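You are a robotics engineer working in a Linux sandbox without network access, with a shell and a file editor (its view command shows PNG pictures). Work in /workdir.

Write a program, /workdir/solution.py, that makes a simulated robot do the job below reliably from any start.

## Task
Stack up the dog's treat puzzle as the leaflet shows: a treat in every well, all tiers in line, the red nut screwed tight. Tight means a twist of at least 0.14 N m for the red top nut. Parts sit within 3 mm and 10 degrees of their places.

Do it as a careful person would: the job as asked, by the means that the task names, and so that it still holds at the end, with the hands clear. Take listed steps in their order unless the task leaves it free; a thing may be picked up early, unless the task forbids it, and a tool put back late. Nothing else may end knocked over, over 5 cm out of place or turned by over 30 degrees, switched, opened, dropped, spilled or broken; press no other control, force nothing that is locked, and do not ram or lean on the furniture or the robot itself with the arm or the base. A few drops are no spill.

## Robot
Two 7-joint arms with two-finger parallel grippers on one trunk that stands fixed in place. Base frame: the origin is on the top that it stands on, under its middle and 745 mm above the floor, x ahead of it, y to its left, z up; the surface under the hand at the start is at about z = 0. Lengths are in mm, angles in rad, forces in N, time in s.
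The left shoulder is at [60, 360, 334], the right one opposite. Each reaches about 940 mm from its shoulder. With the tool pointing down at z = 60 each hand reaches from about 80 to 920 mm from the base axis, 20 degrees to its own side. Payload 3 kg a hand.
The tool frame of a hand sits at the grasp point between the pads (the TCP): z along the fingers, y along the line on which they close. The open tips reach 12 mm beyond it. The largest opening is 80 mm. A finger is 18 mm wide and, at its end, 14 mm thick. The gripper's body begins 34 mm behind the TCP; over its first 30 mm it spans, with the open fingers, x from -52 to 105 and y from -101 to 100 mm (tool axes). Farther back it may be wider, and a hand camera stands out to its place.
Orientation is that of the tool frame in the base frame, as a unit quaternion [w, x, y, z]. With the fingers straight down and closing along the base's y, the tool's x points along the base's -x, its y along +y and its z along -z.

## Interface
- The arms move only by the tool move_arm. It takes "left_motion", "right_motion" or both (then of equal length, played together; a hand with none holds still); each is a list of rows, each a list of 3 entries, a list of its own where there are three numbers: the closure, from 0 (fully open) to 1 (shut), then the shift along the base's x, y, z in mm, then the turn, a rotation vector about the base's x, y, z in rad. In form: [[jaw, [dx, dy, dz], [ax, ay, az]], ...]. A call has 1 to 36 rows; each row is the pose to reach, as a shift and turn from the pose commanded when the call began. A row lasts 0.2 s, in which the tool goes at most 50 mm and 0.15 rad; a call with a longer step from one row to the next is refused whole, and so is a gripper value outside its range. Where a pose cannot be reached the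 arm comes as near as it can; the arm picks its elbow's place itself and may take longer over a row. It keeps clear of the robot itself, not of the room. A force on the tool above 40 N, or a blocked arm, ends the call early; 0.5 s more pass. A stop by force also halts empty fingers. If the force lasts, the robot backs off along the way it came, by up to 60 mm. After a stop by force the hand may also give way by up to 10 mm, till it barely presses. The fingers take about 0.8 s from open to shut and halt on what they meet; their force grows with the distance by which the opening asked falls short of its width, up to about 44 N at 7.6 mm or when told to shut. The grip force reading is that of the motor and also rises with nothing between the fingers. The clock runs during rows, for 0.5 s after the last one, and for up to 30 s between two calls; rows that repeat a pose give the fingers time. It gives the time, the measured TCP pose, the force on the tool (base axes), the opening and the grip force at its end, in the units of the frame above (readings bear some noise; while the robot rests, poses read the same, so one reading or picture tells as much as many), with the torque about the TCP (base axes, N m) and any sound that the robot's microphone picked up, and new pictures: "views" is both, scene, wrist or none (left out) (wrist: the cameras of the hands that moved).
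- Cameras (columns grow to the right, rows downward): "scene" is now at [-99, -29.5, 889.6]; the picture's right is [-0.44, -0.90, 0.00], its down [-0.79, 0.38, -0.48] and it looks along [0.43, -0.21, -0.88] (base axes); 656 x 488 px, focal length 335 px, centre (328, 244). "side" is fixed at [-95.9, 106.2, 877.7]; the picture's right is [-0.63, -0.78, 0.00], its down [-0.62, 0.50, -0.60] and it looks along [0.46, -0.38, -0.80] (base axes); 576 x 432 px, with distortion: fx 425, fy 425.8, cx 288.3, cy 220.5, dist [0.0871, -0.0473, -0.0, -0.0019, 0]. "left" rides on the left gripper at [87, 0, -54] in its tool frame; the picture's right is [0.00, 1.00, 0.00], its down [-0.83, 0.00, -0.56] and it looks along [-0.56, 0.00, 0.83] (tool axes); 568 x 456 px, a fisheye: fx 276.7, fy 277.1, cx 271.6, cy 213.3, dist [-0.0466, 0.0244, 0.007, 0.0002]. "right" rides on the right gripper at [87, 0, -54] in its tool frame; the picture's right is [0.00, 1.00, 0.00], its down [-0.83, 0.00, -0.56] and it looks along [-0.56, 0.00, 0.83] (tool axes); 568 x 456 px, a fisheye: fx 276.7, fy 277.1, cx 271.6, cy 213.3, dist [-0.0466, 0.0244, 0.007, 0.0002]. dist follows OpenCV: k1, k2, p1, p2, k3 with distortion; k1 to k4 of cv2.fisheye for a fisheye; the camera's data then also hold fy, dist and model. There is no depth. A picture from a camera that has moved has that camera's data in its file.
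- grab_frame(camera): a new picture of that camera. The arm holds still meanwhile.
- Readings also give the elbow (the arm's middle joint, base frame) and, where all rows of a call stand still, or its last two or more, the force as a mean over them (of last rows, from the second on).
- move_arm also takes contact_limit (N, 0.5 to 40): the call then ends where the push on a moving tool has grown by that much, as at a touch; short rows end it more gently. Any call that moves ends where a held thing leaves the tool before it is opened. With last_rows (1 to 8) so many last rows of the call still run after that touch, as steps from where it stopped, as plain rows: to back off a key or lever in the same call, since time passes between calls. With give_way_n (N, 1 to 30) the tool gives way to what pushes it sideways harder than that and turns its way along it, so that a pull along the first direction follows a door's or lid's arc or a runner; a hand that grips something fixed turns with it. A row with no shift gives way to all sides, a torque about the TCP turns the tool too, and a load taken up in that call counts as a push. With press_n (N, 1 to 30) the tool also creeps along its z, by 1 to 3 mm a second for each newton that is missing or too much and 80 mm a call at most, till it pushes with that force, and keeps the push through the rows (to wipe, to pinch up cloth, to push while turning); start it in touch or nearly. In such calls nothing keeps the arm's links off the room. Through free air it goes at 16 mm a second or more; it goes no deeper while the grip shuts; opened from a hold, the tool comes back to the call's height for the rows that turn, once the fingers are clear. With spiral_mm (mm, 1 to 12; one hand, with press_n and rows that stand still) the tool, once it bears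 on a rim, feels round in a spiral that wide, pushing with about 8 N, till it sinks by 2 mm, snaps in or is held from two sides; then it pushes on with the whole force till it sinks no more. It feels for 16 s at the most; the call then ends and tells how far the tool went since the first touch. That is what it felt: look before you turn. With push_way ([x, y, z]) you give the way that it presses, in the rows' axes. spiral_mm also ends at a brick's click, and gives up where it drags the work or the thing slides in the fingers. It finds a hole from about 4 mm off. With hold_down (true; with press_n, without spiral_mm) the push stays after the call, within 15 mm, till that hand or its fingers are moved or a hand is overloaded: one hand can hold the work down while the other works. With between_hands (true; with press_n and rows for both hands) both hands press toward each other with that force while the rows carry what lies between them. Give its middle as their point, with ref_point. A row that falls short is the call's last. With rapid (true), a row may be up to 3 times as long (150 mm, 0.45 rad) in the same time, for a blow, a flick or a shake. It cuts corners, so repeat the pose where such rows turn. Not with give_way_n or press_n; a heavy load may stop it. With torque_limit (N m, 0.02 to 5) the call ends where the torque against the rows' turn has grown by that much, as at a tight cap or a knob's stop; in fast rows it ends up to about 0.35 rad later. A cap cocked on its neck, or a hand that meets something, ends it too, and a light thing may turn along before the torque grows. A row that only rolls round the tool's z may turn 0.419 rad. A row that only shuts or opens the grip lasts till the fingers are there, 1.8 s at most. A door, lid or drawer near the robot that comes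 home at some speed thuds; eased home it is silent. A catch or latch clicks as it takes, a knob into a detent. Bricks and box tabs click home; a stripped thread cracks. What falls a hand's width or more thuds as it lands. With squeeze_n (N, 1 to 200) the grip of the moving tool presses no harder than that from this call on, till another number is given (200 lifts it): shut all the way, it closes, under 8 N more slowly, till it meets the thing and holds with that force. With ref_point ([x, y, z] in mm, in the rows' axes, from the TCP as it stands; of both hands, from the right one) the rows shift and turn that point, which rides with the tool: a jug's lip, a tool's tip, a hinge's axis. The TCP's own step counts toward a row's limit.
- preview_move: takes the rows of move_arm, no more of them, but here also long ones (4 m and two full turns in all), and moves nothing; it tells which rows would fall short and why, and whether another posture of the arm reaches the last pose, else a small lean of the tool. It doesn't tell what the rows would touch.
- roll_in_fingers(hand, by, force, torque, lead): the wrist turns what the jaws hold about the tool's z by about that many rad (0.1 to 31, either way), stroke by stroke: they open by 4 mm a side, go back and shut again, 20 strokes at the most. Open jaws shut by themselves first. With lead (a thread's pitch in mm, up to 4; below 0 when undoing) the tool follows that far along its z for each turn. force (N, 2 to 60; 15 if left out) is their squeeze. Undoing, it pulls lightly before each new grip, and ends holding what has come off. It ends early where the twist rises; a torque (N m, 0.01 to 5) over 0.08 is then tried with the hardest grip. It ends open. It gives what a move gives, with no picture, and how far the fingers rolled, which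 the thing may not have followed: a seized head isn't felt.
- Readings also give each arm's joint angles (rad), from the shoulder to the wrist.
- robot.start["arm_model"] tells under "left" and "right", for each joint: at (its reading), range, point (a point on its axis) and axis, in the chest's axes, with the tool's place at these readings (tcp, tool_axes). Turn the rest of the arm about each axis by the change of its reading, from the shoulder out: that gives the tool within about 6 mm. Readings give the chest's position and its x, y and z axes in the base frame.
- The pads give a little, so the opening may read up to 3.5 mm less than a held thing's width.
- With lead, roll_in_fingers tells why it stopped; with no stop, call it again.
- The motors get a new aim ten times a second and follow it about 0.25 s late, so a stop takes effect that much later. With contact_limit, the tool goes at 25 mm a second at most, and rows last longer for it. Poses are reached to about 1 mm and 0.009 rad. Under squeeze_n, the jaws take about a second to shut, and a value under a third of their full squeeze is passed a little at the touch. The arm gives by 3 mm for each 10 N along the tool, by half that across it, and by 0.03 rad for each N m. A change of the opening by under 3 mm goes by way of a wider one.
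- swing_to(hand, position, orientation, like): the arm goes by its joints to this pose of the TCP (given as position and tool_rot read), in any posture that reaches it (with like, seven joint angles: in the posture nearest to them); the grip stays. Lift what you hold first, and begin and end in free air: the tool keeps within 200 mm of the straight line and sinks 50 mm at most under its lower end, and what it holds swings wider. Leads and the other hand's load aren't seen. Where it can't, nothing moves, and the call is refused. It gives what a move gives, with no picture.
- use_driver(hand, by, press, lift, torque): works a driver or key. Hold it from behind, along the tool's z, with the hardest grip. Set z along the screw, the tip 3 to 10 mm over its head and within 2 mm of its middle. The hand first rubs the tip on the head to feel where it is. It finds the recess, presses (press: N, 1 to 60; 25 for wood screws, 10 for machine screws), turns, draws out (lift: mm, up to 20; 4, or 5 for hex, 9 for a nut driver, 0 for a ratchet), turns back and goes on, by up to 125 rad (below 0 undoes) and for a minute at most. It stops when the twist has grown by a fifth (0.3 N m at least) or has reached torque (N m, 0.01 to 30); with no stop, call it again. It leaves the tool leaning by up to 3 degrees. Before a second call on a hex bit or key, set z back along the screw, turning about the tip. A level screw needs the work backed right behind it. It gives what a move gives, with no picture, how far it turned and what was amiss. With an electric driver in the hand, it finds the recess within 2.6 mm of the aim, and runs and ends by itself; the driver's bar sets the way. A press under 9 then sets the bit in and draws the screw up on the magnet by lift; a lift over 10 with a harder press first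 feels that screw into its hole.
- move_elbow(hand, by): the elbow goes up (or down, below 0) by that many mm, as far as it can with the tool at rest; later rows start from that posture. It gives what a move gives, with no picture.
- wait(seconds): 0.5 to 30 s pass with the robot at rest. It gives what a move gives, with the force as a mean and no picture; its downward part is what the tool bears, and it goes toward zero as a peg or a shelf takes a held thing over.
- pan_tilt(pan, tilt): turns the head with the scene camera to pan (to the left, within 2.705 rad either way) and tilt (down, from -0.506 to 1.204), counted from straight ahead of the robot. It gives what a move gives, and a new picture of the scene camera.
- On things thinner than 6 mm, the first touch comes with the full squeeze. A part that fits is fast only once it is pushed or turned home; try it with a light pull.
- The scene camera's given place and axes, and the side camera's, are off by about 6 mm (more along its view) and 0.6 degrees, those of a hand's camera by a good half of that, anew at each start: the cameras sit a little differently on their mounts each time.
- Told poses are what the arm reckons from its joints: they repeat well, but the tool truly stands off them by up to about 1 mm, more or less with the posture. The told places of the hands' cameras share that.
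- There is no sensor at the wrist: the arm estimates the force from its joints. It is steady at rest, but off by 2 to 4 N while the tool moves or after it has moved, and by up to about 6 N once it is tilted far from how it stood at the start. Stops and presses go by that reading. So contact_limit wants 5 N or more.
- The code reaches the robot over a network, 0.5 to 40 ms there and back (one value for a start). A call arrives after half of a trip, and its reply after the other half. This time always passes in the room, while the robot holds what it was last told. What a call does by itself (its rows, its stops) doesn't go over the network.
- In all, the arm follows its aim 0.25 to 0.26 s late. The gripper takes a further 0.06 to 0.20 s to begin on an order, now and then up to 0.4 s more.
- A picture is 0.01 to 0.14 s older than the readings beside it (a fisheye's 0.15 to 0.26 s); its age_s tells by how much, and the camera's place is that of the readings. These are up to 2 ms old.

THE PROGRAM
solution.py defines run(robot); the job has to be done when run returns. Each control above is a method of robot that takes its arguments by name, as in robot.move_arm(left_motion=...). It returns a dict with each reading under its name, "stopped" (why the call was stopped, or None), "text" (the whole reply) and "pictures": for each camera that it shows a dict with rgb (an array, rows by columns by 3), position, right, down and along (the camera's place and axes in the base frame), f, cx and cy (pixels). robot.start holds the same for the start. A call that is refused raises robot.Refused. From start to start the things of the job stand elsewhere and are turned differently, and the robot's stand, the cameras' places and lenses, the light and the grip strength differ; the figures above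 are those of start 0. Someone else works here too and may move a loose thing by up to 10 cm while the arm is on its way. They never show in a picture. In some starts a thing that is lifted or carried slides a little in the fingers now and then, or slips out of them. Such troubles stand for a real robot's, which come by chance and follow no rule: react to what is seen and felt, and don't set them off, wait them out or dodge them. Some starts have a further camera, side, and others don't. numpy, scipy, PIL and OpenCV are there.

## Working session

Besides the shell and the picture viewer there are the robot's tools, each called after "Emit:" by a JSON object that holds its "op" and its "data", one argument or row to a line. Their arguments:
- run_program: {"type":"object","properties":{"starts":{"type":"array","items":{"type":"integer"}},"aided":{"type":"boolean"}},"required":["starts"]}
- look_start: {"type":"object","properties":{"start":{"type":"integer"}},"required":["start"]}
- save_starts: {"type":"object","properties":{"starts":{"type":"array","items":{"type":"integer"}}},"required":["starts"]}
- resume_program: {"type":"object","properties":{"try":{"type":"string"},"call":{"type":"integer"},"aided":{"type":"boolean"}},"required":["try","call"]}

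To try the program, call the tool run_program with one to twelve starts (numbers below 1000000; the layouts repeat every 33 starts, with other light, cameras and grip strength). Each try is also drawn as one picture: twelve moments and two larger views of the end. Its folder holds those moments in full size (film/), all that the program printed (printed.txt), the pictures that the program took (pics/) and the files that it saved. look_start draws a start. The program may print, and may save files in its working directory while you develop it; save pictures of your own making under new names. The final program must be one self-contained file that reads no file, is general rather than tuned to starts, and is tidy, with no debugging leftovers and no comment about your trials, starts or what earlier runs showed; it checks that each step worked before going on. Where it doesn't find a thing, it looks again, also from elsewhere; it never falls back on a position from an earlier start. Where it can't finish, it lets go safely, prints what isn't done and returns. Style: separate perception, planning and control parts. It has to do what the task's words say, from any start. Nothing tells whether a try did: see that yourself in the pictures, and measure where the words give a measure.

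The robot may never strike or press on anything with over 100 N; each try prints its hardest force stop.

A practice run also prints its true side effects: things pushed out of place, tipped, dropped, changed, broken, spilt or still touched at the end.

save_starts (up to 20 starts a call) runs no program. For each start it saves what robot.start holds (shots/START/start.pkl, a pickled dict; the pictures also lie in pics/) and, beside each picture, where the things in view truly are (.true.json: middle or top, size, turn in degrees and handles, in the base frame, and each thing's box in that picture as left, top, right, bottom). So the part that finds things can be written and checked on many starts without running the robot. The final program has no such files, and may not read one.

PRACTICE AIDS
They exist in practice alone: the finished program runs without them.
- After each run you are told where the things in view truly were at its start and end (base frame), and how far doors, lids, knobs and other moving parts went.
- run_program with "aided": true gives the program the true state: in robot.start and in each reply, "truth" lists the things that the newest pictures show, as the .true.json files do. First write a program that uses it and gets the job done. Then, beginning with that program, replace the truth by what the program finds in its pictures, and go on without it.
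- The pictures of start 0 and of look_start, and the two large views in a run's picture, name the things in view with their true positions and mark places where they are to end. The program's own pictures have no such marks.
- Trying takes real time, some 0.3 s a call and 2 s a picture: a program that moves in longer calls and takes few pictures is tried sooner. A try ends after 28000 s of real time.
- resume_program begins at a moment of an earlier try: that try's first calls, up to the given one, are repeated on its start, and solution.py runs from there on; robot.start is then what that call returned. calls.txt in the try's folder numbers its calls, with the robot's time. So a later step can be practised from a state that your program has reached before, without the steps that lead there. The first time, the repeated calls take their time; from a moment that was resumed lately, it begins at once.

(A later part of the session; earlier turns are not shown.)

```bash
cd /workdir && sed -n 1,480p src/b_see.py
```

```text
# ======================================================================================
# Perception
# ======================================================================================

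def ramp(values, low, high):
    return np.clip((values - low) / (high - low), 0, 1)


class Unknown:
    """A pose to be fitted, with a first belief: its spread in shift and turn along given axes."""

    def __init__(self, pose, spread, axes=None):
        self.pose, self.belief = pose.copy(), pose.copy()
        self.spread = np.asarray(spread, float)
        self.axes = np.eye(3) if axes is None else axes

    def prior(self):
        """The belief's information matrix, and the step that would lead back to it."""
        axes = np.kron(np.eye(2), self.axes)
        back = np.r_[self.belief[:3, 3] - self.pose[:3, 3], turn_between(self.pose, self.belief)]
        return axes @ np.diag(self.spread ** -2) @ axes.T, back

    def step(self, change):
        self.pose = frame(turn(change[3:]) @ self.pose[:3, :3], self.pose[:3, 3] + change[:3])


class Camera:
    """What is learned of one camera: how it really sits on its mount, and its white."""

    def __init__(self):
        self.mount = Unknown(np.eye(4), (3, 3, 5, 0.006, 0.006, 0.006))
        self.white = None


class View:
    """One picture with its geometry, and colour layers that run from 0 to 1."""
    LENS_CIRCLE, HAND_ROW = 278, 378

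    def __init__(self, picture, camera, tool=None, opening=None):
        self.rgb, self.camera, self.tool = np.asarray(picture["rgb"]), camera, tool
        axes = np.array([picture["right"], picture["down"], picture["along"]], float).T
        self.told = frame(Rotation.from_matrix(axes).as_matrix(), picture["position"])
        self.focal = np.array([picture["f"], picture.get("fy", picture["f"])])
        self.centre = np.array([picture["cx"], picture["cy"]])
        self.fisheye = picture["dist"] if picture.get("model") == "fisheye" else None
        self.sway = Unknown(np.eye(4), (0.4, 0.4, 0.4, 0.001, 0.001, 0.001))  # of the arm, off its readings
        self.white, self.opening, self.layers = camera.white, opening, {}
        self.mask_hand()

    def mask_hand(self):
        self.clear = np.zeros(self.rgb.shape[:2], np.uint8)
        self.clear[2:-2, 2:-2] = 1
        if self.tool is not None:
            rows, columns = np.indices(self.clear.shape)
            x, y = columns - self.centre[0], rows - self.centre[1]
            self.clear[(np.hypot(x, y) > self.LENS_CIRCLE) | (rows > self.HAND_ROW - x * x / 900)] = 0
            for corners in box_corners(hand_boxes(self.opening)[:4]):
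                self.blot(self.clear, carry(self.tool, corners))

    @property
    def pose(self):
        return self.told @ self.camera.mount.pose @ self.sway.pose

    def project(self, points):
        local = carry(inverse(self.pose), points)
        if self.fisheye is None:
            return local[..., :2] / np.maximum(local[..., 2:], 1.0) * self.focal + self.centre
        off_axis = np.maximum(np.hypot(local[..., 0], local[..., 1]), 1e-9)
        angle = np.arctan2(off_axis, local[..., 2])
        bent = angle * np.polyval([*self.fisheye[::-1], 1], np.minimum(angle, 1.3) ** 2)
        return local[..., :2] * (bent / off_axis)[..., None] * self.focal + self.centre

    def blot(self, mask, points):
        """Sets a mask to 0 over the outline of a convex thing."""
        pixels = np.clip(self.project(points), -5000, 5000).round().astype(np.int32)
        cv2.fillConvexPoly(mask, cv2.convexHull(pixels), 0)

    def without(self, solids):
        """A copy in which these (prism, pose) pairs are masked out."""
        view = copy.copy(self)
        view.clear = self.clear.copy()
        for shape, pose in solids:
            self.blot(view.clear, carry(pose, shape.rims()))
        return view

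    @staticmethod
    def read(image, pixels, smooth=True):
        flat = np.clip(pixels, -9, 9999).reshape(-1, pixels.shape[-2], 2).astype(np.float32)
        values = cv2.remap(image, flat, None, cv2.INTER_LINEAR if smooth else cv2.INTER_NEAREST)
        return values.reshape(pixels.shape[:-1] + image.shape[2:])

    def sees(self, points):
        return self.read(self.clear, self.project(points), smooth=False) > 0

    def balance(self, board=None):
        """Takes white from the board, or else from what is brightest in the picture."""
        if board is None:
            colours = self.rgb[self.clear > 0][::7].astype(float)
        else:
            points = carry(board, np.mgrid[-295:296:8, -140:141:8, :1].reshape(3, -1).T)
            pixels = self.project(points)[self.sees(points)]
            count, _ = np.histogramdd(pixels, (36, 30), ((0, 660), (0, 490)))
            colours = self.read(self.rgb, pixels).astype(float) if (count > 0).sum() > 40 else np.zeros((0, 3))
        colours = colours[np.ptp(np.log(colours + 5), axis=1) < 0.4]
        if len(colours) > 30:
            brightness = colours.min(1)
            low, high = np.percentile(brightness, (70, 95) if board is None else (45, 90))
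            self.white = self.camera.white = np.median(colours[(brightness >= low) & (brightness <= high)], 0)
            self.layers.clear()

    def layer(self, name):
        if not self.layers:
            self.layers.update(colour_layers(self.rgb, self.white))
        return self.layers[name]


def colour_layers(rgb, white):
    """How much each pixel looks like each thing. Wood, treats and the orange tier share their hue,
    and are told apart by how red they are for their brightness."""
    colour = rgb.astype(np.float32) / np.float32(white)
    logs = np.log(cv2.GaussianBlur(colour, (0, 0), 0.8) + 0.04)
    red, yellow, light = logs[..., 0] - logs[..., 1], logs[..., 1] - logs[..., 2], logs.mean(2)
    hue, strength = np.degrees(np.arctan2(yellow, red)), np.hypot(red, yellow)

    def hued(middle, width, least):
        return ramp(np.abs(wrap(hue - middle, 360)), width + 5, width - 5) * ramp(strength, 0.6 * least, 1.4 * least)

    over_wood = red - np.interp(light, (-1.5, -0.7, -0.3, 0.1), (0.36, 0.28, 0.21, 0.09))
    over_treat = red - np.interp(light, (-1.5, -0.8, -0.4, 0.0), (0.68, 0.50, 0.32, 0.10))
    warm = hued(47, 19, 0.25) * ramp(over_wood, 0.03, 0.19)
    grey = ramp(strength, 0.24, 0.12)
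    layers = {
        "colour": colour, "light": light, "shade": -light,
        "teal": hued(180, 35, 0.25), "purple": hued(-60, 28, 0.18), "yellow": hued(84, 13, 0.5),
        "red": hued(6, 18, 0.5), "treat": warm, "orange": warm * ramp(over_treat, -0.12, 0.1),
        "wood": hued(55, 22, 0.2) * (1 - warm), "pale": grey * ramp(light, -1.0, -0.6),
        "dark": ramp(strength, 0.4, 0.25) * ramp(light, -0.3, -0.8),
    }
    return {name: layer.astype(np.float32) for name, layer in layers.items()}


# ---- fitting outlines ----

class Body(Unknown):
    """A rigid thing to be fitted: (prism, its place in the thing, colour layer) for each piece."""

    def __init__(self, pieces, pose, spread, axes=None, views=None):
        super().__init__(pose, spread, axes)
        self.pieces, self.views = pieces, views
        self.quality, self.seen = 0.0, 0.0


def prism_edges(shape, pose, eye, layer, spacing):
    """(layer, points, tangents, outward directions) for the edges of a prism that an eye sees.
    Across each edge, going outward, the layer's value falls."""
    eye = carry(inverse(pose), eye)
    points, normals = shape.outline(spacing)
    tangents = np.cross(UP, normals)
    profile = shape.profile()
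    slopes = [(0, -1), *[(z1 - z0, in1 - in0) for (in0, z0), (in1, z1) in zip(profile, profile[1:])], (0, 1)]
    faces = [unit(normals * out + UP * up) for out, up in slopes]
    edges = []
    for (inset, z), below, above in zip(profile, faces, faces[1:]):
        rim = points - normals * inset + UP * z
        outline = (((eye - rim) * below).sum(1) > 0) != (((eye - rim) * above).sum(1) > 0)
        edges.append((layer, rim[outline], tangents[outline], (below + above)[outline]))
    if not shape.half and np.hypot(*eye[:2]) > shape.radius:
        foot, top = (z for inset, z in profile if not inset)
        zs = np.arange(foot + 1.5, top - 1, spacing)
        for way in (1, -1):
            normal = about_z(np.arctan2(eye[1], eye[0]) + way * np.arccos(shape.radius / np.hypot(*eye[:2])))[:, 0]
            line = normal * shape.radius + np.outer(zs, UP)
            edges.append((layer, line, 0 * line + UP, 0 * line + normal))
    if eye[2] > shape.height / 2:
        for x, radius in shape.openings:
            ring, normals = Prism(0, radius, 0).outline(spacing)
            edges.append(("shade", ring + (x, 0, shape.height / 2), np.cross(UP, normals), normals))
    axes = pose[:3, :3].T
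    return [(name, carry(pose, where), along @ axes, out @ axes) for name, where, along, out in edges if len(where)]


def find_edges(view, layer, points, tangents, outward, search):
    """Looks across predicted edges. For those in sight it gives the points, how the picture
    position answers to their shift, the distance to the edge found (px), and its strength."""
    both = view.project(points + np.vstack([np.zeros(3), np.eye(3)])[:, None] * 0.5)
    pixels, slopes = both[0], (both[1:] - both[0]).transpose(1, 2, 0) * 2
    along = unit(np.einsum("nij,nj->ni", slopes, tangents))
    normals = along[:, ::-1] * (1, -1)
    answer = np.einsum("ni,nij->nj", normals, slopes)
    sign = np.where((answer * outward).sum(1) < 0, -1.0, 1.0)[:, None]
    normals, answer = normals * sign, answer * sign
    offsets = np.arange(-search - 3, search + 3.1, 0.5)
    lines = pixels[:, None] + offsets[:, None] * normals[:, None]
    clear = view.read(view.clear, lines, smooth=False) > 0
    seen = clear[:, np.abs(offsets) <= 2].all(1)
    if not seen.any():
        return points[:0], answer[:0], offsets[:0], offsets[:0]
    lines, clear = lines[seen], clear[seen]
    values = view.read(view.layer(layer), lines)
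    fall = np.clip(np.roll(values, 5, 1) - np.roll(values, -5, 1), 0, 1)
    colours = np.sqrt(view.read(view.layer("colour"), lines))
    change = np.linalg.norm(gaussian_filter1d(colours, 1.8, axis=1, order=1), axis=2)
    score = change * np.minimum(fall, 0.4) * clear * (np.abs(offsets) <= search)
    best = np.clip((score / (1 + (offsets / search) ** 2)).argmax(1), 1, len(offsets) - 2)
    rows = np.arange(len(best))
    before, at, after = (change[rows, best + k] for k in (-1, 0, 1))
    nudge = np.clip((after - before) / np.maximum(2 * (2 * at - before - after), 1e-6), -1, 1) * 0.5
    strength = ramp(fall[rows, best], 0.08, 0.35) * (score[rows, best] > 0)
    return points[seen], answer[seen], offsets[best] + nudge, strength


def fit(bodies, views, searches=(8, 5, 3, 2), cameras=False):
    """Moves bodies, and the cameras too if asked, till their edges lie on those in the pictures."""
    unknowns = list(bodies)
    if cameras:
        unknowns += [*{view.camera.mount for view in views}, *(view.sway for view in views)]
    slots = {unknown: slice(6 * k, 6 * k + 6) for k, unknown in enumerate(unknowns)}
    for search in searches:
        information, pull = np.zeros((6 * len(unknowns),) * 2), np.zeros(6 * len(unknowns))
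        for body in bodies:
            agreeing = expected = seen = 0.0
            for view in body.views or views:
                eye = view.pose[:3, 3]
                spacing = max(2.0, np.linalg.norm(body.pose[:3, 3] - eye) / 85)
                for shape, place, layer in body.pieces:
                    wide = 3 if shape.half > 100 else 1
                    for name, *edge in prism_edges(shape, body.pose @ place, eye, layer, spacing * wide):
                        points, answer, distance, strength = find_edges(view, name, *edge, search)
                        weight = strength / (1 + (distance / (0.2 + 0.3 * search)) ** 2) ** 1.5
                        rows = np.zeros((len(points), len(pull)))
                        rows[:, slots[body]] = np.c_[answer, np.cross(points - body.pose[:3, 3], answer)]
                        if cameras:
                            axes = view.told[:3, :3]
                            rows[:, slots[view.camera.mount]] = rows[:, slots[view.sway]] = -np.c_[
                                answer @ axes, np.cross(points - eye, answer) @ axes]
                        information += rows.T @ (rows * weight[:, None]) * 0.5
                        pull += rows.T @ (weight * distance) * 0.5
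                        agreeing += (strength * np.exp(-(distance / 1.3) ** 2)).sum()
                        expected, seen = expected + len(edge[0]), seen + len(points)
            body.quality, body.seen = agreeing / max(seen, 12), seen / max(expected, 1)
        for unknown in unknowns:
            slot, (prior, back) = slots[unknown], unknown.prior()
            information[slot, slot] += prior
            pull[slot] += prior @ back
        change = np.linalg.solve(information, pull)
        for unknown in unknowns:
            unknown.step(change[slots[unknown]])


LYING = (30, 30, 0.1, 0.001, 0.001, 0.5)  # the spread of a thing that lies flat on a known surface


def board_body(pose):
    return Body([(BOARD, shift(z=-BOARD.height / 2), "pale")], pose, LYING)


def leaflet_body(pose):
    return Body([(SHEET, SHEET_PLACE, "pale")], pose, LYING)


def base_body(pose, bare=True):
    wells = [(BOSS, BASE[1][1], "dark")] if bare else []
    return Body([(PLATE, BASE[0][1], "dark")] + wells, pose, LYING)


def part_body(kind, pose, spread=LYING, axes=None):
    return Body([(SHAPES[kind], np.eye(4), kind)], pose, spread, axes)


# ---- searching from above ----

class Plan:
    """A raster over the table, onto which pictures are laid as if seen from straight above."""

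    def __init__(self, centre, reach, step):
        self.step = step
        offsets = np.arange(-reach, reach + step, step, dtype=float)
        xs, ys = np.meshgrid(centre[0] + offsets, centre[1] + offsets)
        self.points = np.stack([xs, ys, 0 * xs], -1)

    def lay(self, views, layer, heights, masks=None):
        """The mean of a layer over the views, at the given heights; near views count for more."""
        points = self.points + np.multiply.outer(heights, UP)
        total, weights = 0.0, 1e-3
        for k, view in enumerate(views):
            pixels = view.project(points)
            weight = view.read(view.clear if masks is None else masks[k], pixels, smooth=False)
            weight = weight * (300 / np.linalg.norm(points - view.pose[:3, 3], axis=-1)) ** 3
            total, weights = total + weight * view.read(view.layer(layer), pixels), weights + weight
        return (total / weights).astype(np.float32)

    def match(self, image, zones, reach, yaws):
        """For each cell the best score of a pattern over the yaws, and that yaw. zones gives
        (weight, mask) pairs for points in the pattern's frame."""
        offsets = np.arange(-(reach // self.step), reach // self.step + 1) * self.step
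        xs, ys = np.meshgrid(offsets, offsets)
        scores = []
        for yaw in yaws:
            local = np.stack([xs, ys, 0 * xs], -1) @ about_z(yaw)
            kernel = sum(weight * mask / mask.sum() for weight, mask in zones(local))
            scores.append(cv2.filter2D(image, -1, kernel.astype(np.float32), borderType=cv2.BORDER_CONSTANT))
        return np.max(scores, 0), np.asarray(yaws)[np.argmax(scores, 0)]

    def peaks(self, match, least, count=1):
        """(score, level pose at z = 0) of the best matches."""
        score, yaw = match
        cells = np.argwhere((score == maximum_filter(score, int(22 / self.step) | 1)) & (score > least))
        cells = sorted(map(tuple, cells), key=lambda cell: -score[cell])[:count]
        return [(score[cell], level(*self.points[cell], yaw[cell])) for cell in cells]

    def find(self, image, shape, ring, least, count=1, allowed=True):
        """Where an image is high inside a shape's outline and low in a ring round it."""
        def zones(local):
            outside = shape.outside(local)
            return (1, outside < -1), (-1, (outside > 4) & (outside < 4 + ring))

        reach = np.hypot(shape.half, shape.half_across) + shape.radius + ring + 4
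        turns = int(np.clip(shape.half / 1.7, 1, 60))
        score, yaw = self.match(image, zones, reach, np.arange(turns) * np.pi / turns)
        return self.peaks((score * allowed, yaw), least, count)


def find_stage(view):
    """The board, the base and the leaflet, roughly, from a picture of the head camera; or None."""
    view.balance()
    eye, axis = view.pose[:3, 3], view.pose[:3, 2]
    plan = Plan(eye + axis * min(eye[2] / max(-axis[2], 0.1), 1100), 750, 5)

    def laid(layer):
        return plan.lay([view], layer, BOARD.height)

    found = plan.find(laid("pale") - 1.5 * laid("wood"), BOARD, 22, 0.8)
    if not found:
        return None
    board = shift(z=BOARD.height) @ found[0][1]
    view.balance(board)
    off_board = BOARD.outside(carry(inverse(board), plan.points))
    bases = plan.find(plan.lay([view], "dark", BOARD.height + 15), PLATE, 20, 0.4, allowed=off_board < -45)

    def lower_edge(local):
        x, y = np.abs(local[..., 0]) - LEAFLET_WIDTH / 2, local[..., 1]
        return ((1, (x < -5) & (y > 4) & (y < 40)), (-1, (x < 0) & (y < -2) & (y > -20)),
                *[(-0.5, (x > 12) & (x < 40) & (np.abs(y - 2) < 14) & (local[..., 0] * side > 0)) for side in (1, -1)])

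    paper = (plan.lay([view], "pale", 0.0) - plan.lay([view], "wood", 0.0)) * (off_board > 4)
    facing = np.arctan2(axis[1], axis[0]) - np.pi / 2
    edges = plan.match(paper, lower_edge, 260, facing + np.radians(np.arange(-100, 101, 2)))
    leaflets = [(score + 2 * printed(view, pose), pose) for score, pose in plan.peaks(edges, 1.0, 60)]
    if not bases or not leaflets:
        return None
    return World(board, shift(z=BOARD.height) @ bases[0][1], max(leaflets, key=lambda pair: pair[0])[1])


def printed(view, leaflet):
    """How much of the sheet's face is covered with print, if the leaflet stands at this pose."""
    patch = np.mgrid[-45:46:6, -35:36:6, :1].reshape(3, -1).T
    middles = np.mgrid[-150:151:100, -100:61:80, :1].reshape(3, -1).T
    points = carry(leaflet @ SHEET_PLACE, middles[:, None] + patch)
    light = view.read(view.layer("light"), view.project(points))
    return ramp(np.median(np.abs(np.diff(light)), axis=1), 0.01, 0.05).mean()


def settle_stage(world, views):
    """Fits the board, the base and the leaflet in the hands' pictures, and with them how the
    cameras sit. Returns whether the base was found."""
    for view in views:
        view.balance(world.board)
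    board, base, leaflet = board_body(world.board), base_body(world.base), leaflet_body(world.leaflet)
    fit([board, base, leaflet], views, (30, 22, 15, 10, 7))
    world.board, world.base, world.leaflet = board.pose, base.pose, leaflet.pose
    find_parts(world, views, ("teal", "orange", "purple", "yellow"))
    parts = [part_body(part.kind, part.pose, spread_of(part.pose)) for part in world.parts]
    fit([board, base, *parts], views, (7, 5, 4, 3, 2, 2), cameras=True)
    fit([leaflet], views)
    for view in views:
        view.mask_hand()
    world.board, world.base, world.leaflet, world.parts = board.pose, base.pose, leaflet.pose, []
    return base.quality > 0.3


def spread_of(pose):
    return LYING if tilt_of(pose) < 0.02 else (30, 30, 3, 0.1, 0.1, 0.5)


def open_ground(world, view, kind):
    """A mask of the pixels in which a loose part of this kind may show."""
    strip = Prism(LEAFLET_WIDTH / 14, 0, 1, half_across=SHEET.half_across)
    sheet = [(strip, world.leaflet @ SHEET_PLACE @ shift(k * LEAFLET_WIDTH / 7)) for k in range(-3, 4)]
    alike = [(part.shape, part.pose) for part in world.parts if {part.kind, kind} <= {"treat", "orange"}]
    return view.without(sheet + alike).clear


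def lowered(world, shape, pose):
    """The pose moved up or down till the part rests on the board or the table."""
    skin = carry(pose, shape.skin(3))
    return shift(z=-(skin[:, 2] - world.ground(skin)).min()) @ pose


def leaning_body(world, kind, guess, downhill, angle):
    shape = SHAPES[kind]
    axes = np.stack([np.cross(UP, downhill), -downhill, UP], 1)
    pose = frame(turn(axes[:, 0] * angle) @ about_z(yaw_of(guess)), guess[:3, 3])
    spread = (30, 30, 3, 0.1, 0.1, 0.5) if shape.half else (30, 30, 1, 0.08, 0.03, 0.5)
    return part_body(kind, lowered(world, shape, pose), spread, axes)


def examine(world, kind, guess, views, floor=None):
    """The best fit of a part near a guess: flat, leaning on the board's edge or on another thing,
    or on its side."""
    shape = SHAPES[kind]
    middle, steps = guess[:3, 3], np.eye(3)[:2]
    outward = unit(np.r_[world.off_board(middle + steps) - world.off_board(middle - steps), 0])
    off_board = world.off_board(carry(guess, shape.outline(4)[0]))
    floors = {BOARD.height * (off_board < 0).any(), BOARD.height * (world.off_board(middle) < 6)}
    if not shape.half:
        floor = world.support(middle * (1, 1, 0)) if floor is None else floor
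        floors = floors | {float(floor)} if floor < 25 else {float(floor)}
    searches = (9, 6, 4, 3, 2) if shape.half else (6, 4, 3, 2)

    def best_of(bodies, lowest=np.inf):
        for body in bodies:
            fit([body], views, searches)
        resting = [body for body in bodies if Part(kind, body.pose).foot < lowest]
        return sorted(resting, key=lambda body: -body.quality)[:1]

    flat, = best_of([part_body(kind, level(*middle[:2], z + shape.height / 2, yaw_of(guess))) for z in floors])
    others = []
    if np.abs(off_board).min() < 8:
        angles = (0.12, 0.28) if shape.half else (0.42, 0.6)
        others += best_of([leaning_body(world, kind, guess, outward, angle) for angle in angles], lowest=3.5)
    if not shape.half:  # what has tipped off the board has its top outward
        yaws = np.arctan2(outward[1], outward[0]) + np.radians(np.arange(-75, 76, 30))
        others += best_of([part_body(kind, level(*middle[:2], floor + shape.radius, yaw) @ frame(about_y(np.pi / 2)))
                           for yaw in yaws])
    elif max(body.quality for body in [flat, *others]) < 0.6:
        others += best_of([leaning_body(world, kind, guess, way * about_z(yaw_of(guess))[:, axis], angle)
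                           for axis, angle in ((0, 0.13), (0, 0.25), (1, 0.35)) for way in (1, -1)], lowest=15)
    return max([flat, *others], key=lambda body: body.quality * (1.08 if body is flat else 1.0))


def find_parts(world, views, kinds=("teal", "orange", "purple", "yellow", "red", "treat")):
    """Adds to the world the loose parts that it lacks, as far as these pictures show them."""
    plan = Plan(world.board[:2, 3], 560, 2.5)
    for kind in kinds:
        shape = SHAPES[kind]
        if not world.lacking(kind):
            continue
        floor = world.ground if shape.half else world.support
        masks = [open_ground(world, view, kind) for view in views]
        image = plan.lay(views, kind, floor(plan.points) + shape.height * 0.65, masks)
        found = []
        for _, guess in plan.find(image, shape, 8, 0.2, 2 * world.lacking(kind) + 1):
            hiding = world.occluders(floor(guess[:3, 3]) + 15 * bool(shape.half))
            sights = best_views([view.without(hiding) for view in views], guess)
            found.append((examine(world, kind, guess, sights), sights))
        for body, sights in sorted(found, key=lambda pair: -pair[0].quality):
            alone = all(np.linalg.norm((body.pose - part.pose)[:3, 3]) > 14 for part in world.parts)
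            if world.lacking(kind) and alone and body.quality > 0.3:
                world.parts.append(Part(kind, body.pose, views=sights))


def best_views(views, pose, count=4):
    """The nearest views that show a place."""
    around = pose[:3, 3] + np.array([(0, 0, 10), (9, 0, 10), (-9, 0, 10), (0, 9, 10), (0, -9, 10)])
    showing = [view for view in views if view.sees(around).mean() > 0.5]
    return sorted(showing, key=lambda view: np.linalg.norm(view.pose[:3, 3] - pose[:3, 3]))[:count]


# ---- following things while the job goes on ----

def follow_parts(world, view, target=None):
    """Refits the loose parts near the camera, and looks for those that are not where they were.
    A target that is not found any more is struck off."""
    missing = []
    for part in world.loose():
        if part is not target and np.linalg.norm(part.pose[:3, 3] - view.pose[:3, 3]) > 300:
            continue
        sight = view.without(world.occluders(part.foot, but=part))
```

```bash
cd /workdir && sed -n 480,600p src/b_see.py
```

```text
        sight = view.without(world.occluders(part.foot, but=part))
        body = part_body(part.kind, part.pose, spread_of(part.pose))
        fit([body], [sight], (12, 8, 5, 3, 2))
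        if body.seen < 0.4 and part is not target:
            continue
        if body.quality < 0.25:
            missing.append(part)
            continue
        part.views = [sight] + part.views[:2] * int(apart(body.pose, part.pose) < 5)
        if part is target:
            body = examine(world, part.kind, body.pose, part.views)
        else:
            fit([body], part.views, (3, 2))
        part.pose = body.pose
    world.parts = [part for part in world.parts if part not in missing]
    find_parts(world, [view])
    for part in missing:
        if part is not target and world.lacking(part.kind) > (target in missing and part.kind == target.kind):
            world.parts.append(part)


def follow_stack(world, views):
    """Refits the base from its plate and from the top of the stack. Returns whether it was seen."""
    slab, before = world.top_slab(), world.base
    shape, layer = (slab.shape, slab.kind) if slab else (PLATE, "dark")
    for searches in ((6, 4, 3, 2, 2), (14, 10, 6, 4, 3, 2, 2)):
        slabs = [(part.shape, part.pose) for part in world.parts if part.shape.half]
        top = base = base_body(world.base, bare=slab is None)
        base.views = [view.without(world.post() + slabs) for view in views]
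        if slab:
            top = part_body(slab.kind, slab.pose)
            top.views = [view.without(world.post()) for view in views]
        top.spread[2] = 0.6
        fit([base, top] if slab else [base], [], searches)
        if top.quality > 0.3 and top.seen > 0.2:
            yaw = yaw_of(base.pose if base.quality > 0.3 and base.seen > 0.25 else world.base)
            world.move_base(level(*top.pose[:2, 3], world.base[2, 3], yaw))
            if slab:
                slab.pose = at_height(top.pose, slab.pose[2, 3])
            return True
        plan = Plan(world.base[:2, 3], 160, 2.5)
        height = slab.pose[2, 3] + shape.height / 2 if slab else BOARD.height + 15
        for _, found in plan.find(plan.lay(views[-1:], layer, height), shape, 10, 0.35):
            yaw = yaw_of(world.base) + wrap(yaw_of(found) - yaw_of(world.base), np.pi)
            world.move_base(level(*found[:2, 3], world.base[2, 3], yaw))
    world.move_base(before)
    return False


def pinpoint(part, views):
    """Refits a part's place from the pictures of one approach, which share the arm's own error."""
    body = part_body(part.kind, part.pose, (5, 5, 0.6, 0.001, 0.001, 0.05 if part.shape.half else 0.001))
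    fit([body], views, (3, 2, 2))
    if body.quality > 0.3:
        part.pose = body.pose


def follow_load(load, view):
    """Refits how the load sits between the fingers. One picture cannot tell how far off a small
    part is, so one that has slid no longer counts as sitting true."""
    slab = bool(load.part.shape.half)
    spread = (6, 1.5, 3, 0.005, 0.1, 0.01) if slab else (5, 2, 0.01, 0.001, 0.001, 0.001)
    near, far = (part_body(load.part.kind, view.tool @ load.in_hand, spread, view.tool[:3, :3]) for _ in range(2))
    fit([near], [view], (6, 4, 3, 2))
    fit([far], [view], (25, 16, 10, 6, 4, 3, 2))
    body = far if far.quality > near.quality + 0.1 else near
    if body.quality < 0.3:
        return
    seen = inverse(view.tool) @ body.pose
    if slab or abs(seen[0, 3] - load.in_hand[0, 3]) > 3.5:
        load.in_hand, load.square, load.sightings = seen, load.square and slab, []
        return
    load.sightings.append(seen)
    load.in_hand = load.in_hand + (seen - load.in_hand) / (len(load.sightings) + np.array([[1], [0], [1], [1]]))


def fit_disc(views, seat, radius, z, layer):
    """The seat, shifted to where the pictures show a level disc at height z over it; or None."""
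    body = Body([(Prism(0, radius, 0.01), shift(z=z), layer)], seat, (5, 5, 0.01, 0.001, 0.001, 0.001))
    fit([body], views, (8, 6, 4, 3, 2))
    return body.pose if body.quality > 0.55 else None


def fit_well(views, seat):
    """A treat's seat, refitted from the rim of its well."""
    found = fit_disc(views, seat, WELL_RADIUS, WELL_DEPTH - TREAT.height / 2, "shade")
    return seat if found is None or apart(found, seat) > 3 else found


def fit_treat_in_well(views, seat):
    """The pose of the treat that lies flat in a well, or None."""
    return fit_disc(views, seat, TREAT.radius - 0.6, TREAT.height / 2, "light")


def fit_nut_on_stud(views, seat):
    """The pose of the nut that sits on the stud, at whatever height; or None."""
    bodies = [part_body("red", raised(seat, z), (0.5, 0.5, 6, 0.001, 0.001, 0.001)) for z in (0, 6, 12)]
    for body in bodies:
        fit([body], views, (7, 5, 3, 2))
    body = max(bodies, key=lambda body: body.quality)
    return body.pose if body.quality > 0.35 and apart(body.pose, seat) < 4 else None
```

```bash
cd /workdir && sed -n 1,330p src/c_plan.py
```

```text
# ======================================================================================
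# Planning
# ======================================================================================

def tool_axes(yaw, pitch=0.0):
    """Fingers down, the camera looking toward yaw; pitch lifts the camera's side."""
    return about_z(yaw) @ np.diag([-1.0, 1.0, -1.0]) @ about_y(pitch)


def balls(points, radius=0.0):
    points = np.asarray(points, float).reshape(-1, 3)
    return np.column_stack([points, np.broadcast_to(radius, len(points))])


class Arm:
    """The kinematics of one arm."""
    UPPER, FORE, WRIST = np.array([82.5, 0, 316]), np.array([-82.5, 0, 384]), np.array([-88.0, 0, 207])
    SPAN = 810.0  # from the shoulder to the last joint
    RADII = np.array([62, 62, 68, 68, 62, 62, 62, 60, 55, 55, 55, 55], float)

    def __init__(self, start, hand):
        model = start["arm_model"][hand]
        self.shoulder = np.add(model["point"][0], start["chest position"])
        self.low, self.high = np.array(model["range"], float).T
        self.signs = np.ones(7)
        self.signs[::2] = np.sign(model["axis"][0][2])

    def chain(self, posture):
        """The tool's pose, and balls that enclose the links."""
        q = np.asarray(posture) * self.signs
        upper = about_z(q[0]) @ about_y(q[1]) @ about_z(q[2])
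        fore = upper @ about_y(q[3])
        last = fore @ about_z(q[4]) @ about_y(q[5])
        elbow = self.shoulder + upper @ self.UPPER
        wrist = elbow + fore @ self.FORE
        pivot = about_z(q[0]) @ (0, 58, 0)
        centres = [self.shoulder + pivot, self.shoulder - pivot,
                   self.shoulder + upper @ (0, 0, 120), self.shoulder + upper @ (0, 0, 220),
                   elbow + upper @ (0, 50, 0), elbow + upper @ (0, -50, 0),
                   elbow + fore @ (-82.5, 0, 110), elbow + fore @ (-82.5, 0, 240),
                   wrist + last @ (0, 50, 0), wrist + last @ (0, -50, 0),
                   wrist + last @ (-88, 0, -25), wrist + last @ (-88, 0, 45)]
        return frame(last @ about_z(q[6]), wrist + last @ self.WRIST), balls(centres, self.RADII)

    def postures(self, tool):
        """Postures that give this tool pose, for a row of angles of the last joint."""
        q7 = np.linspace(self.low[6], self.high[6], 200) * self.signs[6]
        last = tool[:3, :3] @ about_z(-q7)
        span = tool[:3, 3] - last @ self.WRIST - self.shoulder
        a, b = np.linalg.norm(self.UPPER), np.linalg.norm(self.FORE)
        straight = np.arctan2(self.UPPER[0], self.UPPER[2]) - np.arctan2(self.FORE[0], self.FORE[2])
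        found = []
        with np.errstate(invalid="ignore"):
            q4 = straight + np.arccos(((span ** 2).sum(1) - a * a - b * b) / (2 * a * b))
            in_fore = about_y(-q4) @ self.UPPER + self.FORE
            in_last = np.einsum("nji,nj->ni", last, span)
            bend = np.arccos(in_fore[:, 2] / np.hypot(in_last[:, 0], in_last[:, 2]))
            for way in (1, -1):
                q6 = way * bend - np.arctan2(in_last[:, 0], in_last[:, 2])
                bent = np.einsum("nij,nj->ni", about_y(q6), in_last)
                q5 = np.arctan2(in_fore[:, 1], in_fore[:, 0]) - np.arctan2(bent[:, 1], bent[:, 0])
                upper = last @ about_y(-q6) @ about_z(-q5) @ about_y(-q4)
                for s in (1, -1):
                    q1 = np.arctan2(s * upper[:, 1, 2], s * upper[:, 0, 2])
                    q3 = np.arctan2(s * upper[:, 2, 1], -s * upper[:, 2, 0])
                    found.append(np.stack([q1, s * np.arccos(upper[:, 2, 2]), q3, q4, q5, q6, q7], 1))
            q = (np.concatenate(found) * self.signs - self.low) % (2 * np.pi) + self.low
            return q[(self.slack(q) > 0.06) & (np.abs(q[:, 2]) < 1.5) & (np.abs(q[:, 4]) < 2.0)]

    def slack(self, postures):
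        return np.minimum(postures - self.low, self.high - postures).min(-1)

    def strain(self, postures):
        """Low for a posture with the elbow up, a straight forearm and room in each joint."""
        room = np.minimum(postures - self.low, self.high - postures)
        crowded = (np.maximum(0.45 - room, 0) ** 2).sum(-1) * 9
        twists = np.abs(postures[..., [2, 4]])
        return crowded + twists @ (0.5, 0.4) + np.maximum(twists - 0.9, 0) @ (5, 3)

    def nearest(self, tool, posture):
        """The posture for a nearby tool pose that this one leads to, or None."""
        found = self.postures(tool)
        if not len(found):
            return None
        steps = np.linalg.norm(found - posture, axis=1)
        return found[steps.argmin()] if steps.min() < 1.2 else None

    def foot(self):
        x, y = self.shoulder[:2]
        column = [(x + dx, y, z) for z in (0, 35, 70, 105) for dx in (0, -70)]
        neck = [(x, y, z) for z in (170, 205, 240, 275)]
        return np.vstack([balls(column, 98), balls(neck, 70)])

    def body(self, posture):
        """Balls that enclose the whole arm and its hand."""
        tool, links = self.chain(posture)
        hand = [(0, y, z) for y in (-60, 0, 60) for z in (-20, -70, -125)] + [(70, 0, -70)]
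        return np.vstack([links, balls(carry(tool, hand), 52)])


def trunk_balls():
    foot = [(36 * np.cos(a), 36 * np.sin(a), z) for a in np.arange(16) * np.pi / 8 for z in (12, 38)]
    plate = [(x, y, 96) for x in range(-114, 67, 12) for y in (-20, -7, 7, 20)]
    heights = np.arange(60, 880, 20)
    pole = np.stack([np.interp(heights, (120, 430, 890), (0, -70, -100)), 0 * heights, heights], 1)
    return np.vstack([balls(foot, 20), balls(plate, 11), balls(pole, np.where(heights < 90, 36, 26))])


def leaflet_balls():
    xs = np.linspace(-LEAFLET_WIDTH / 2, LEAFLET_WIDTH / 2, 29)
    sheet = [(x, LEAFLET_LEAN * t, LEAFLET_HEIGHT * t) for x in xs for t in np.linspace(0, 1, 21)]
    prop = [(x, y, z) for x in xs[[0, -1]] for y in np.linspace(20, LEAFLET_DEPTH, 10)
            for z in np.arange(0, min(y / LEAFLET_LEAN, 0.9) * LEAFLET_HEIGHT, 25)]
    return np.array(sheet + prop)


class Obstacles:
    """Everything that one arm has to keep clear of, as balls over the board and the table."""
    PLENTY = 35.0
    SKINS = {shape: shape.skin() for shape in (TREAT, TIER, COVER, NUT, PLATE, BOSS)}
    LEAFLET = leaflet_balls()

    def __init__(self, world, robot_balls, without=None, stack=True):
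        self.world = world
        tall = [robot_balls, balls(carry(world.leaflet, self.LEAFLET), 5)]
        for shape, offset in BASE[2:]:
            zs = np.arange(shape.height / 2 - shape.radius + 1, -shape.height / 2, -3.0)
            tall.append(balls(carry(world.base @ offset, np.outer(zs, UP)), shape.radius))
        solids = [(part.shape, part.pose) for part in world.parts
                  if part is not without and (stack or not part.seated)]
        if stack:
            solids += [(shape, world.base @ offset) for shape, offset in BASE[:2]]
        self.tall = np.vstack(tall)
        self.balls = np.vstack(tall + [balls(carry(pose, self.SKINS[shape])) for shape, pose in solids])

    def room(self, tool, boxes):
        """The least distance from boxes in the tool's frame to anything that stands on the table."""
        local, radii = (self.balls[:, :3] - tool[:3, 3]) @ tool[:3, :3], self.balls[:, 3]
        out = np.maximum(boxes[:, 0].min(0) - local, local - boxes[:, 1].max(0))
        near = np.maximum(np.maximum(out[:, 0], out[:, 1]), out[:, 2]) < radii + self.PLENTY
        local = local[near].T[:, None]
        out = np.maximum(np.maximum(boxes[:, 0].T[..., None] - local, local - boxes[:, 1].T[..., None]), 0)
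        return (np.sqrt((out * out).sum(0).min(0)) - radii[near]).min(initial=self.PLENTY)

    def height(self, tool, boxes):
        """The least height of boxes in the tool's frame over the board or the table."""
        corners = carry(tool, box_corners(boxes).reshape(-1, 3))
        return (corners[:, 2] - self.world.ground(corners, margin=2.0)).min()

    def room_for_links(self, links):
        moving = links[3:]
        distance = cdist(moving[:, :3], self.tall[:, :3]) - self.tall[:, 3]
        return min((distance.min(1) - moving[:, 3]).min(), (moving[:, 2] - moving[:, 3]).min() - 50)


@dataclass(frozen=True)
class Handling:
    """How a kind of part is gripped."""
    grip_height: float  # of the point between the pads, over the part's middle
    squeeze: float  # N


HANDLING = {TREAT: Handling(4.5, 5), TIER: Handling(-1, 200), COVER: Handling(1.5, 200), NUT: Handling(0, 15)}
PAD = 8.0  # from the TCP to the point between the pads
HOVER = 85.0
DRAG_OPENING = 36.0
RELAY_COST = 6.0
LEVEL_ENOUGH = np.radians(10)
PITCH_RANGE = np.radians((-20, 45))
PITCHES = np.radians((0, 15, -15, 30, 44))
YAWS = np.arange(24) * np.pi / 12
PARKED = {"left": np.array([0.96, -0.7, 0, 2.5, 0, 1.34, 0.0]),
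          "right": np.array([-1.2, -0.35, 0, 2.35, 0, 1.14, -0.8])}


@dataclass
class Reach:
    """A straight way in for one hand: it swings to the first pose and goes on to the last."""
    hand: str
    poses: list
    posture: np.ndarray
    cost: float


@dataclass
class Grip:
    tool: np.ndarray
    in_hand: np.ndarray  # the part's pose in the tool's frame, once the fingers have closed
    opening: float  # of the fingers as they come down
    square: bool  # whether the part will sit true enough to be seated
    plumb: bool = False  # whether the hand comes straight down, and not along its fingers

    def off(self, by):
        """The tool's pose on its way in."""
        return raised(self.tool, by) if self.plumb else backed(self.tool, by)


@dataclass
class Pick:
    part: Part
    grip: Grip
    reach: Reach
    to_seat: bool  # else the part has to be laid down and gripped anew
    cost: float


def backed(tool, by):
    return tool @ shift(z=-by)


def other_hand(hand):
    return HANDS[1 - HANDS.index(hand)]


def load_boxes(shape, in_hand):
    rims = shape.rims()
    slices = np.array_split(carry(in_hand, rims[rims[:, 0].argsort()]), 8 if shape.half else 1)
    return np.array([[points.min(0), points.max(0)] for points in slices])


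def gap_between(part, other):
    return other.shape.outside(carry(inverse(other.pose) @ part.pose, part.shape.rims())).min()


def cheapest(candidates, evaluate):
    """The cheapest result of evaluate, given (lower bound of the cost, candidate) pairs."""
    best = None
    for bound, candidate in sorted(candidates, key=lambda pair: pair[0]):
        if best is not None and bound >= best.cost - 0.45:
            break
        result = evaluate(candidate)
        if result is not None:
            result.cost += bound
            if best is None or result.cost < best.cost:
                best = result
    return best


def slab_grips(part):
    """(cost, pose of the pads, the part's pose between them, whether that is sure) across a slab's width."""
    roll = np.arctan2(part.pose[2, 1], abs(part.pose[2, 2]))
    height = HANDLING[part.shape].grip_height
    for lean in {0.0, *np.round(np.array([0.0, 0.08, -0.08]) - roll, 2), round(-roll / 2, 2)}:
        settled = part.pose @ frame(turn((lean, 0, 0)))
        for yaw, offset, pitch in product((0, np.pi), (0, 15, -15, 28, -28, 39, -39, 46, -46, 52, -52), PITCHES):
            pads = settled @ frame(tool_axes(yaw, pitch), (offset * np.cos(yaw), 0, height + 25 * abs(lean)))
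            yield abs(offset) / 40 + 3 * abs(pitch) + 8 * abs(lean), pads, settled, abs(lean) < 0.09


def round_grips(part):
    """The same for a treat or the nut. One that lies askew is taken so that it can be righted, if possible."""
    middle = part.pose[:3, 3]
    if tilt_of(part.pose) < LEVEL_ENOUGH:
        for yaw, pitch, roll in product(YAWS, PITCHES, (0, 0.2, -0.2)):
            axes = tool_axes(yaw, pitch) @ turn((roll, 0, 0))
            pads = frame(axes, middle + UP * HANDLING[part.shape].grip_height)
            yield 4 * abs(pitch) + 8 * abs(roll), pads, frame(about_z(yaw), middle), not roll
        for yaw, pitch in product(YAWS, np.radians((-20, -25, -30, 40, 46, 51))):
            off_middle = about_z(yaw) @ (5 * np.sign(pitch), 0, HANDLING[part.shape].grip_height + 0.5)
            yield 2 + 2 * abs(pitch), frame(tool_axes(yaw, pitch), middle + off_middle), frame(about_z(yaw), middle), False
        return
    lean = np.arctan2(part.pose[1, 2], part.pose[0, 2])
    places = ((0, 1.5), (4.5, 1.5), (-4.5, 1.5), (0, 6), (0, 12))
    for yaw, pitch, (along, up) in product(lean + YAWS, np.radians((0, -10, -18, 15, 30, 42)), places):
        askew = wrap(lean - yaw, np.pi)
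        if up > 2 and abs(askew) < 1.3 or along and abs(askew) > 0.3:
            continue
        settled = frame(about_z(-askew * (abs(askew) < 0.6)) @ part.pose[:3, :3], middle)
        pads = frame(tool_axes(yaw, pitch), middle + about_z(yaw) @ (along, 0, up))
        left = abs(righting(inverse(pads) @ settled)[1])
        rights_it = abs(askew) < 0.6 and left < max(np.radians(35), tilt_of(part.pose) - np.radians(50))
        cost = 4 * left + 5 * abs(askew) if rights_it else 7 + abs(np.sin(2 * askew))
        yield cost + abs(pitch) + (abs(along) + up) / 5, pads, settled, False


def grips(part):
    """(cost, grip) for the ways to take hold of a part. In a narrow place the fingers open less, or
    come down to one side and draw the part over as they close."""
    width = 2 * part.shape.radius
    found = []
    for cost, pads, settled, square in (slab_grips if part.shape.half else round_grips)(part):
        in_hand = inverse(backed(pads, PAD)) @ settled
        for more, spare, aside in ((0, 16, 0), (0.8, 8, 0), (1.6, 24, 8), (1.6, 24, -8)):
            found.append((cost + more, Grip(pads @ shift(0, aside, -PAD), in_hand, width + spare, square)))
        if abs(pads[2, 0]) > 0.3:
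            found.append((cost + 1, Grip(backed(pads, PAD), in_hand, width + 10, square, plumb=True)))
    return found


def righting(in_hand):
    """The tool's pitch that brings a held part nearest to level, and the tilt that is left."""
    needed = np.arctan2(in_hand[0, 2], -in_hand[2, 2])
    pitch = np.clip(needed, *PITCH_RANGE)
    return pitch, needed - pitch


def seat_poses(step, seat, in_hand):
    """Tool poses that hold a part at its seat, or over it where the fingers cannot follow."""
    shape = SHAPES[step.kind]
    tools = [seat @ frame(about_z(yaw)) @ inverse(in_hand) for yaw in ((0, np.pi) if shape.half else YAWS)]
    if shape is not TREAT:
        return tools
    rim = seat[2, 3] - TREAT.height / 2 + WELL_DEPTH
    tips = box_corners(hand_boxes(2 * TREAT.radius)[:4]).reshape(-1, 3)
    return [raised(tool, rim + 1.5 - carry(tool, tips)[:, 2].min()) for tool in tools]


class Planner:
    """Chooses hands, grips, postures and routes. The idle arm is taken to be parked."""

    def __init__(self, start, world):
        self.world = world
        self.arms = {hand: Arm(start, hand) for hand in HANDS}
        self.stand = np.vstack([trunk_balls()] + [arm.foot() for arm in self.arms.values()])
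        self.banned = []  # (hand, tool pose) that the robot failed to reach

    def obstacles(self, hand, without=None, idle=None, stack=True, swinging=False):
        """The robot wants more room between its arms in a swing than in a straight move."""
        other = other_hand(hand)
        body = self.arms[other].body(PARKED[other] if idle is None else idle) + (0, 0, 0, 55 if swinging else 17)
        shoulder = balls(self.arms[hand].shoulder, 110)
        return Obstacles(self.world, np.vstack([self.stand, body, shoulder]), without, stack)

    def reach(self, hand, poses, boxes, obstacles, least=3.0):
        """The best posture for a straight way through these poses, or None."""
        arm = self.arms[hand]
        if any(h == hand and np.abs(pose - end)[:3, :3].max() < 0.2 and np.linalg.norm((pose - end)[:3, 3]) < 25
               for h, pose in self.banned for end in poses):
```

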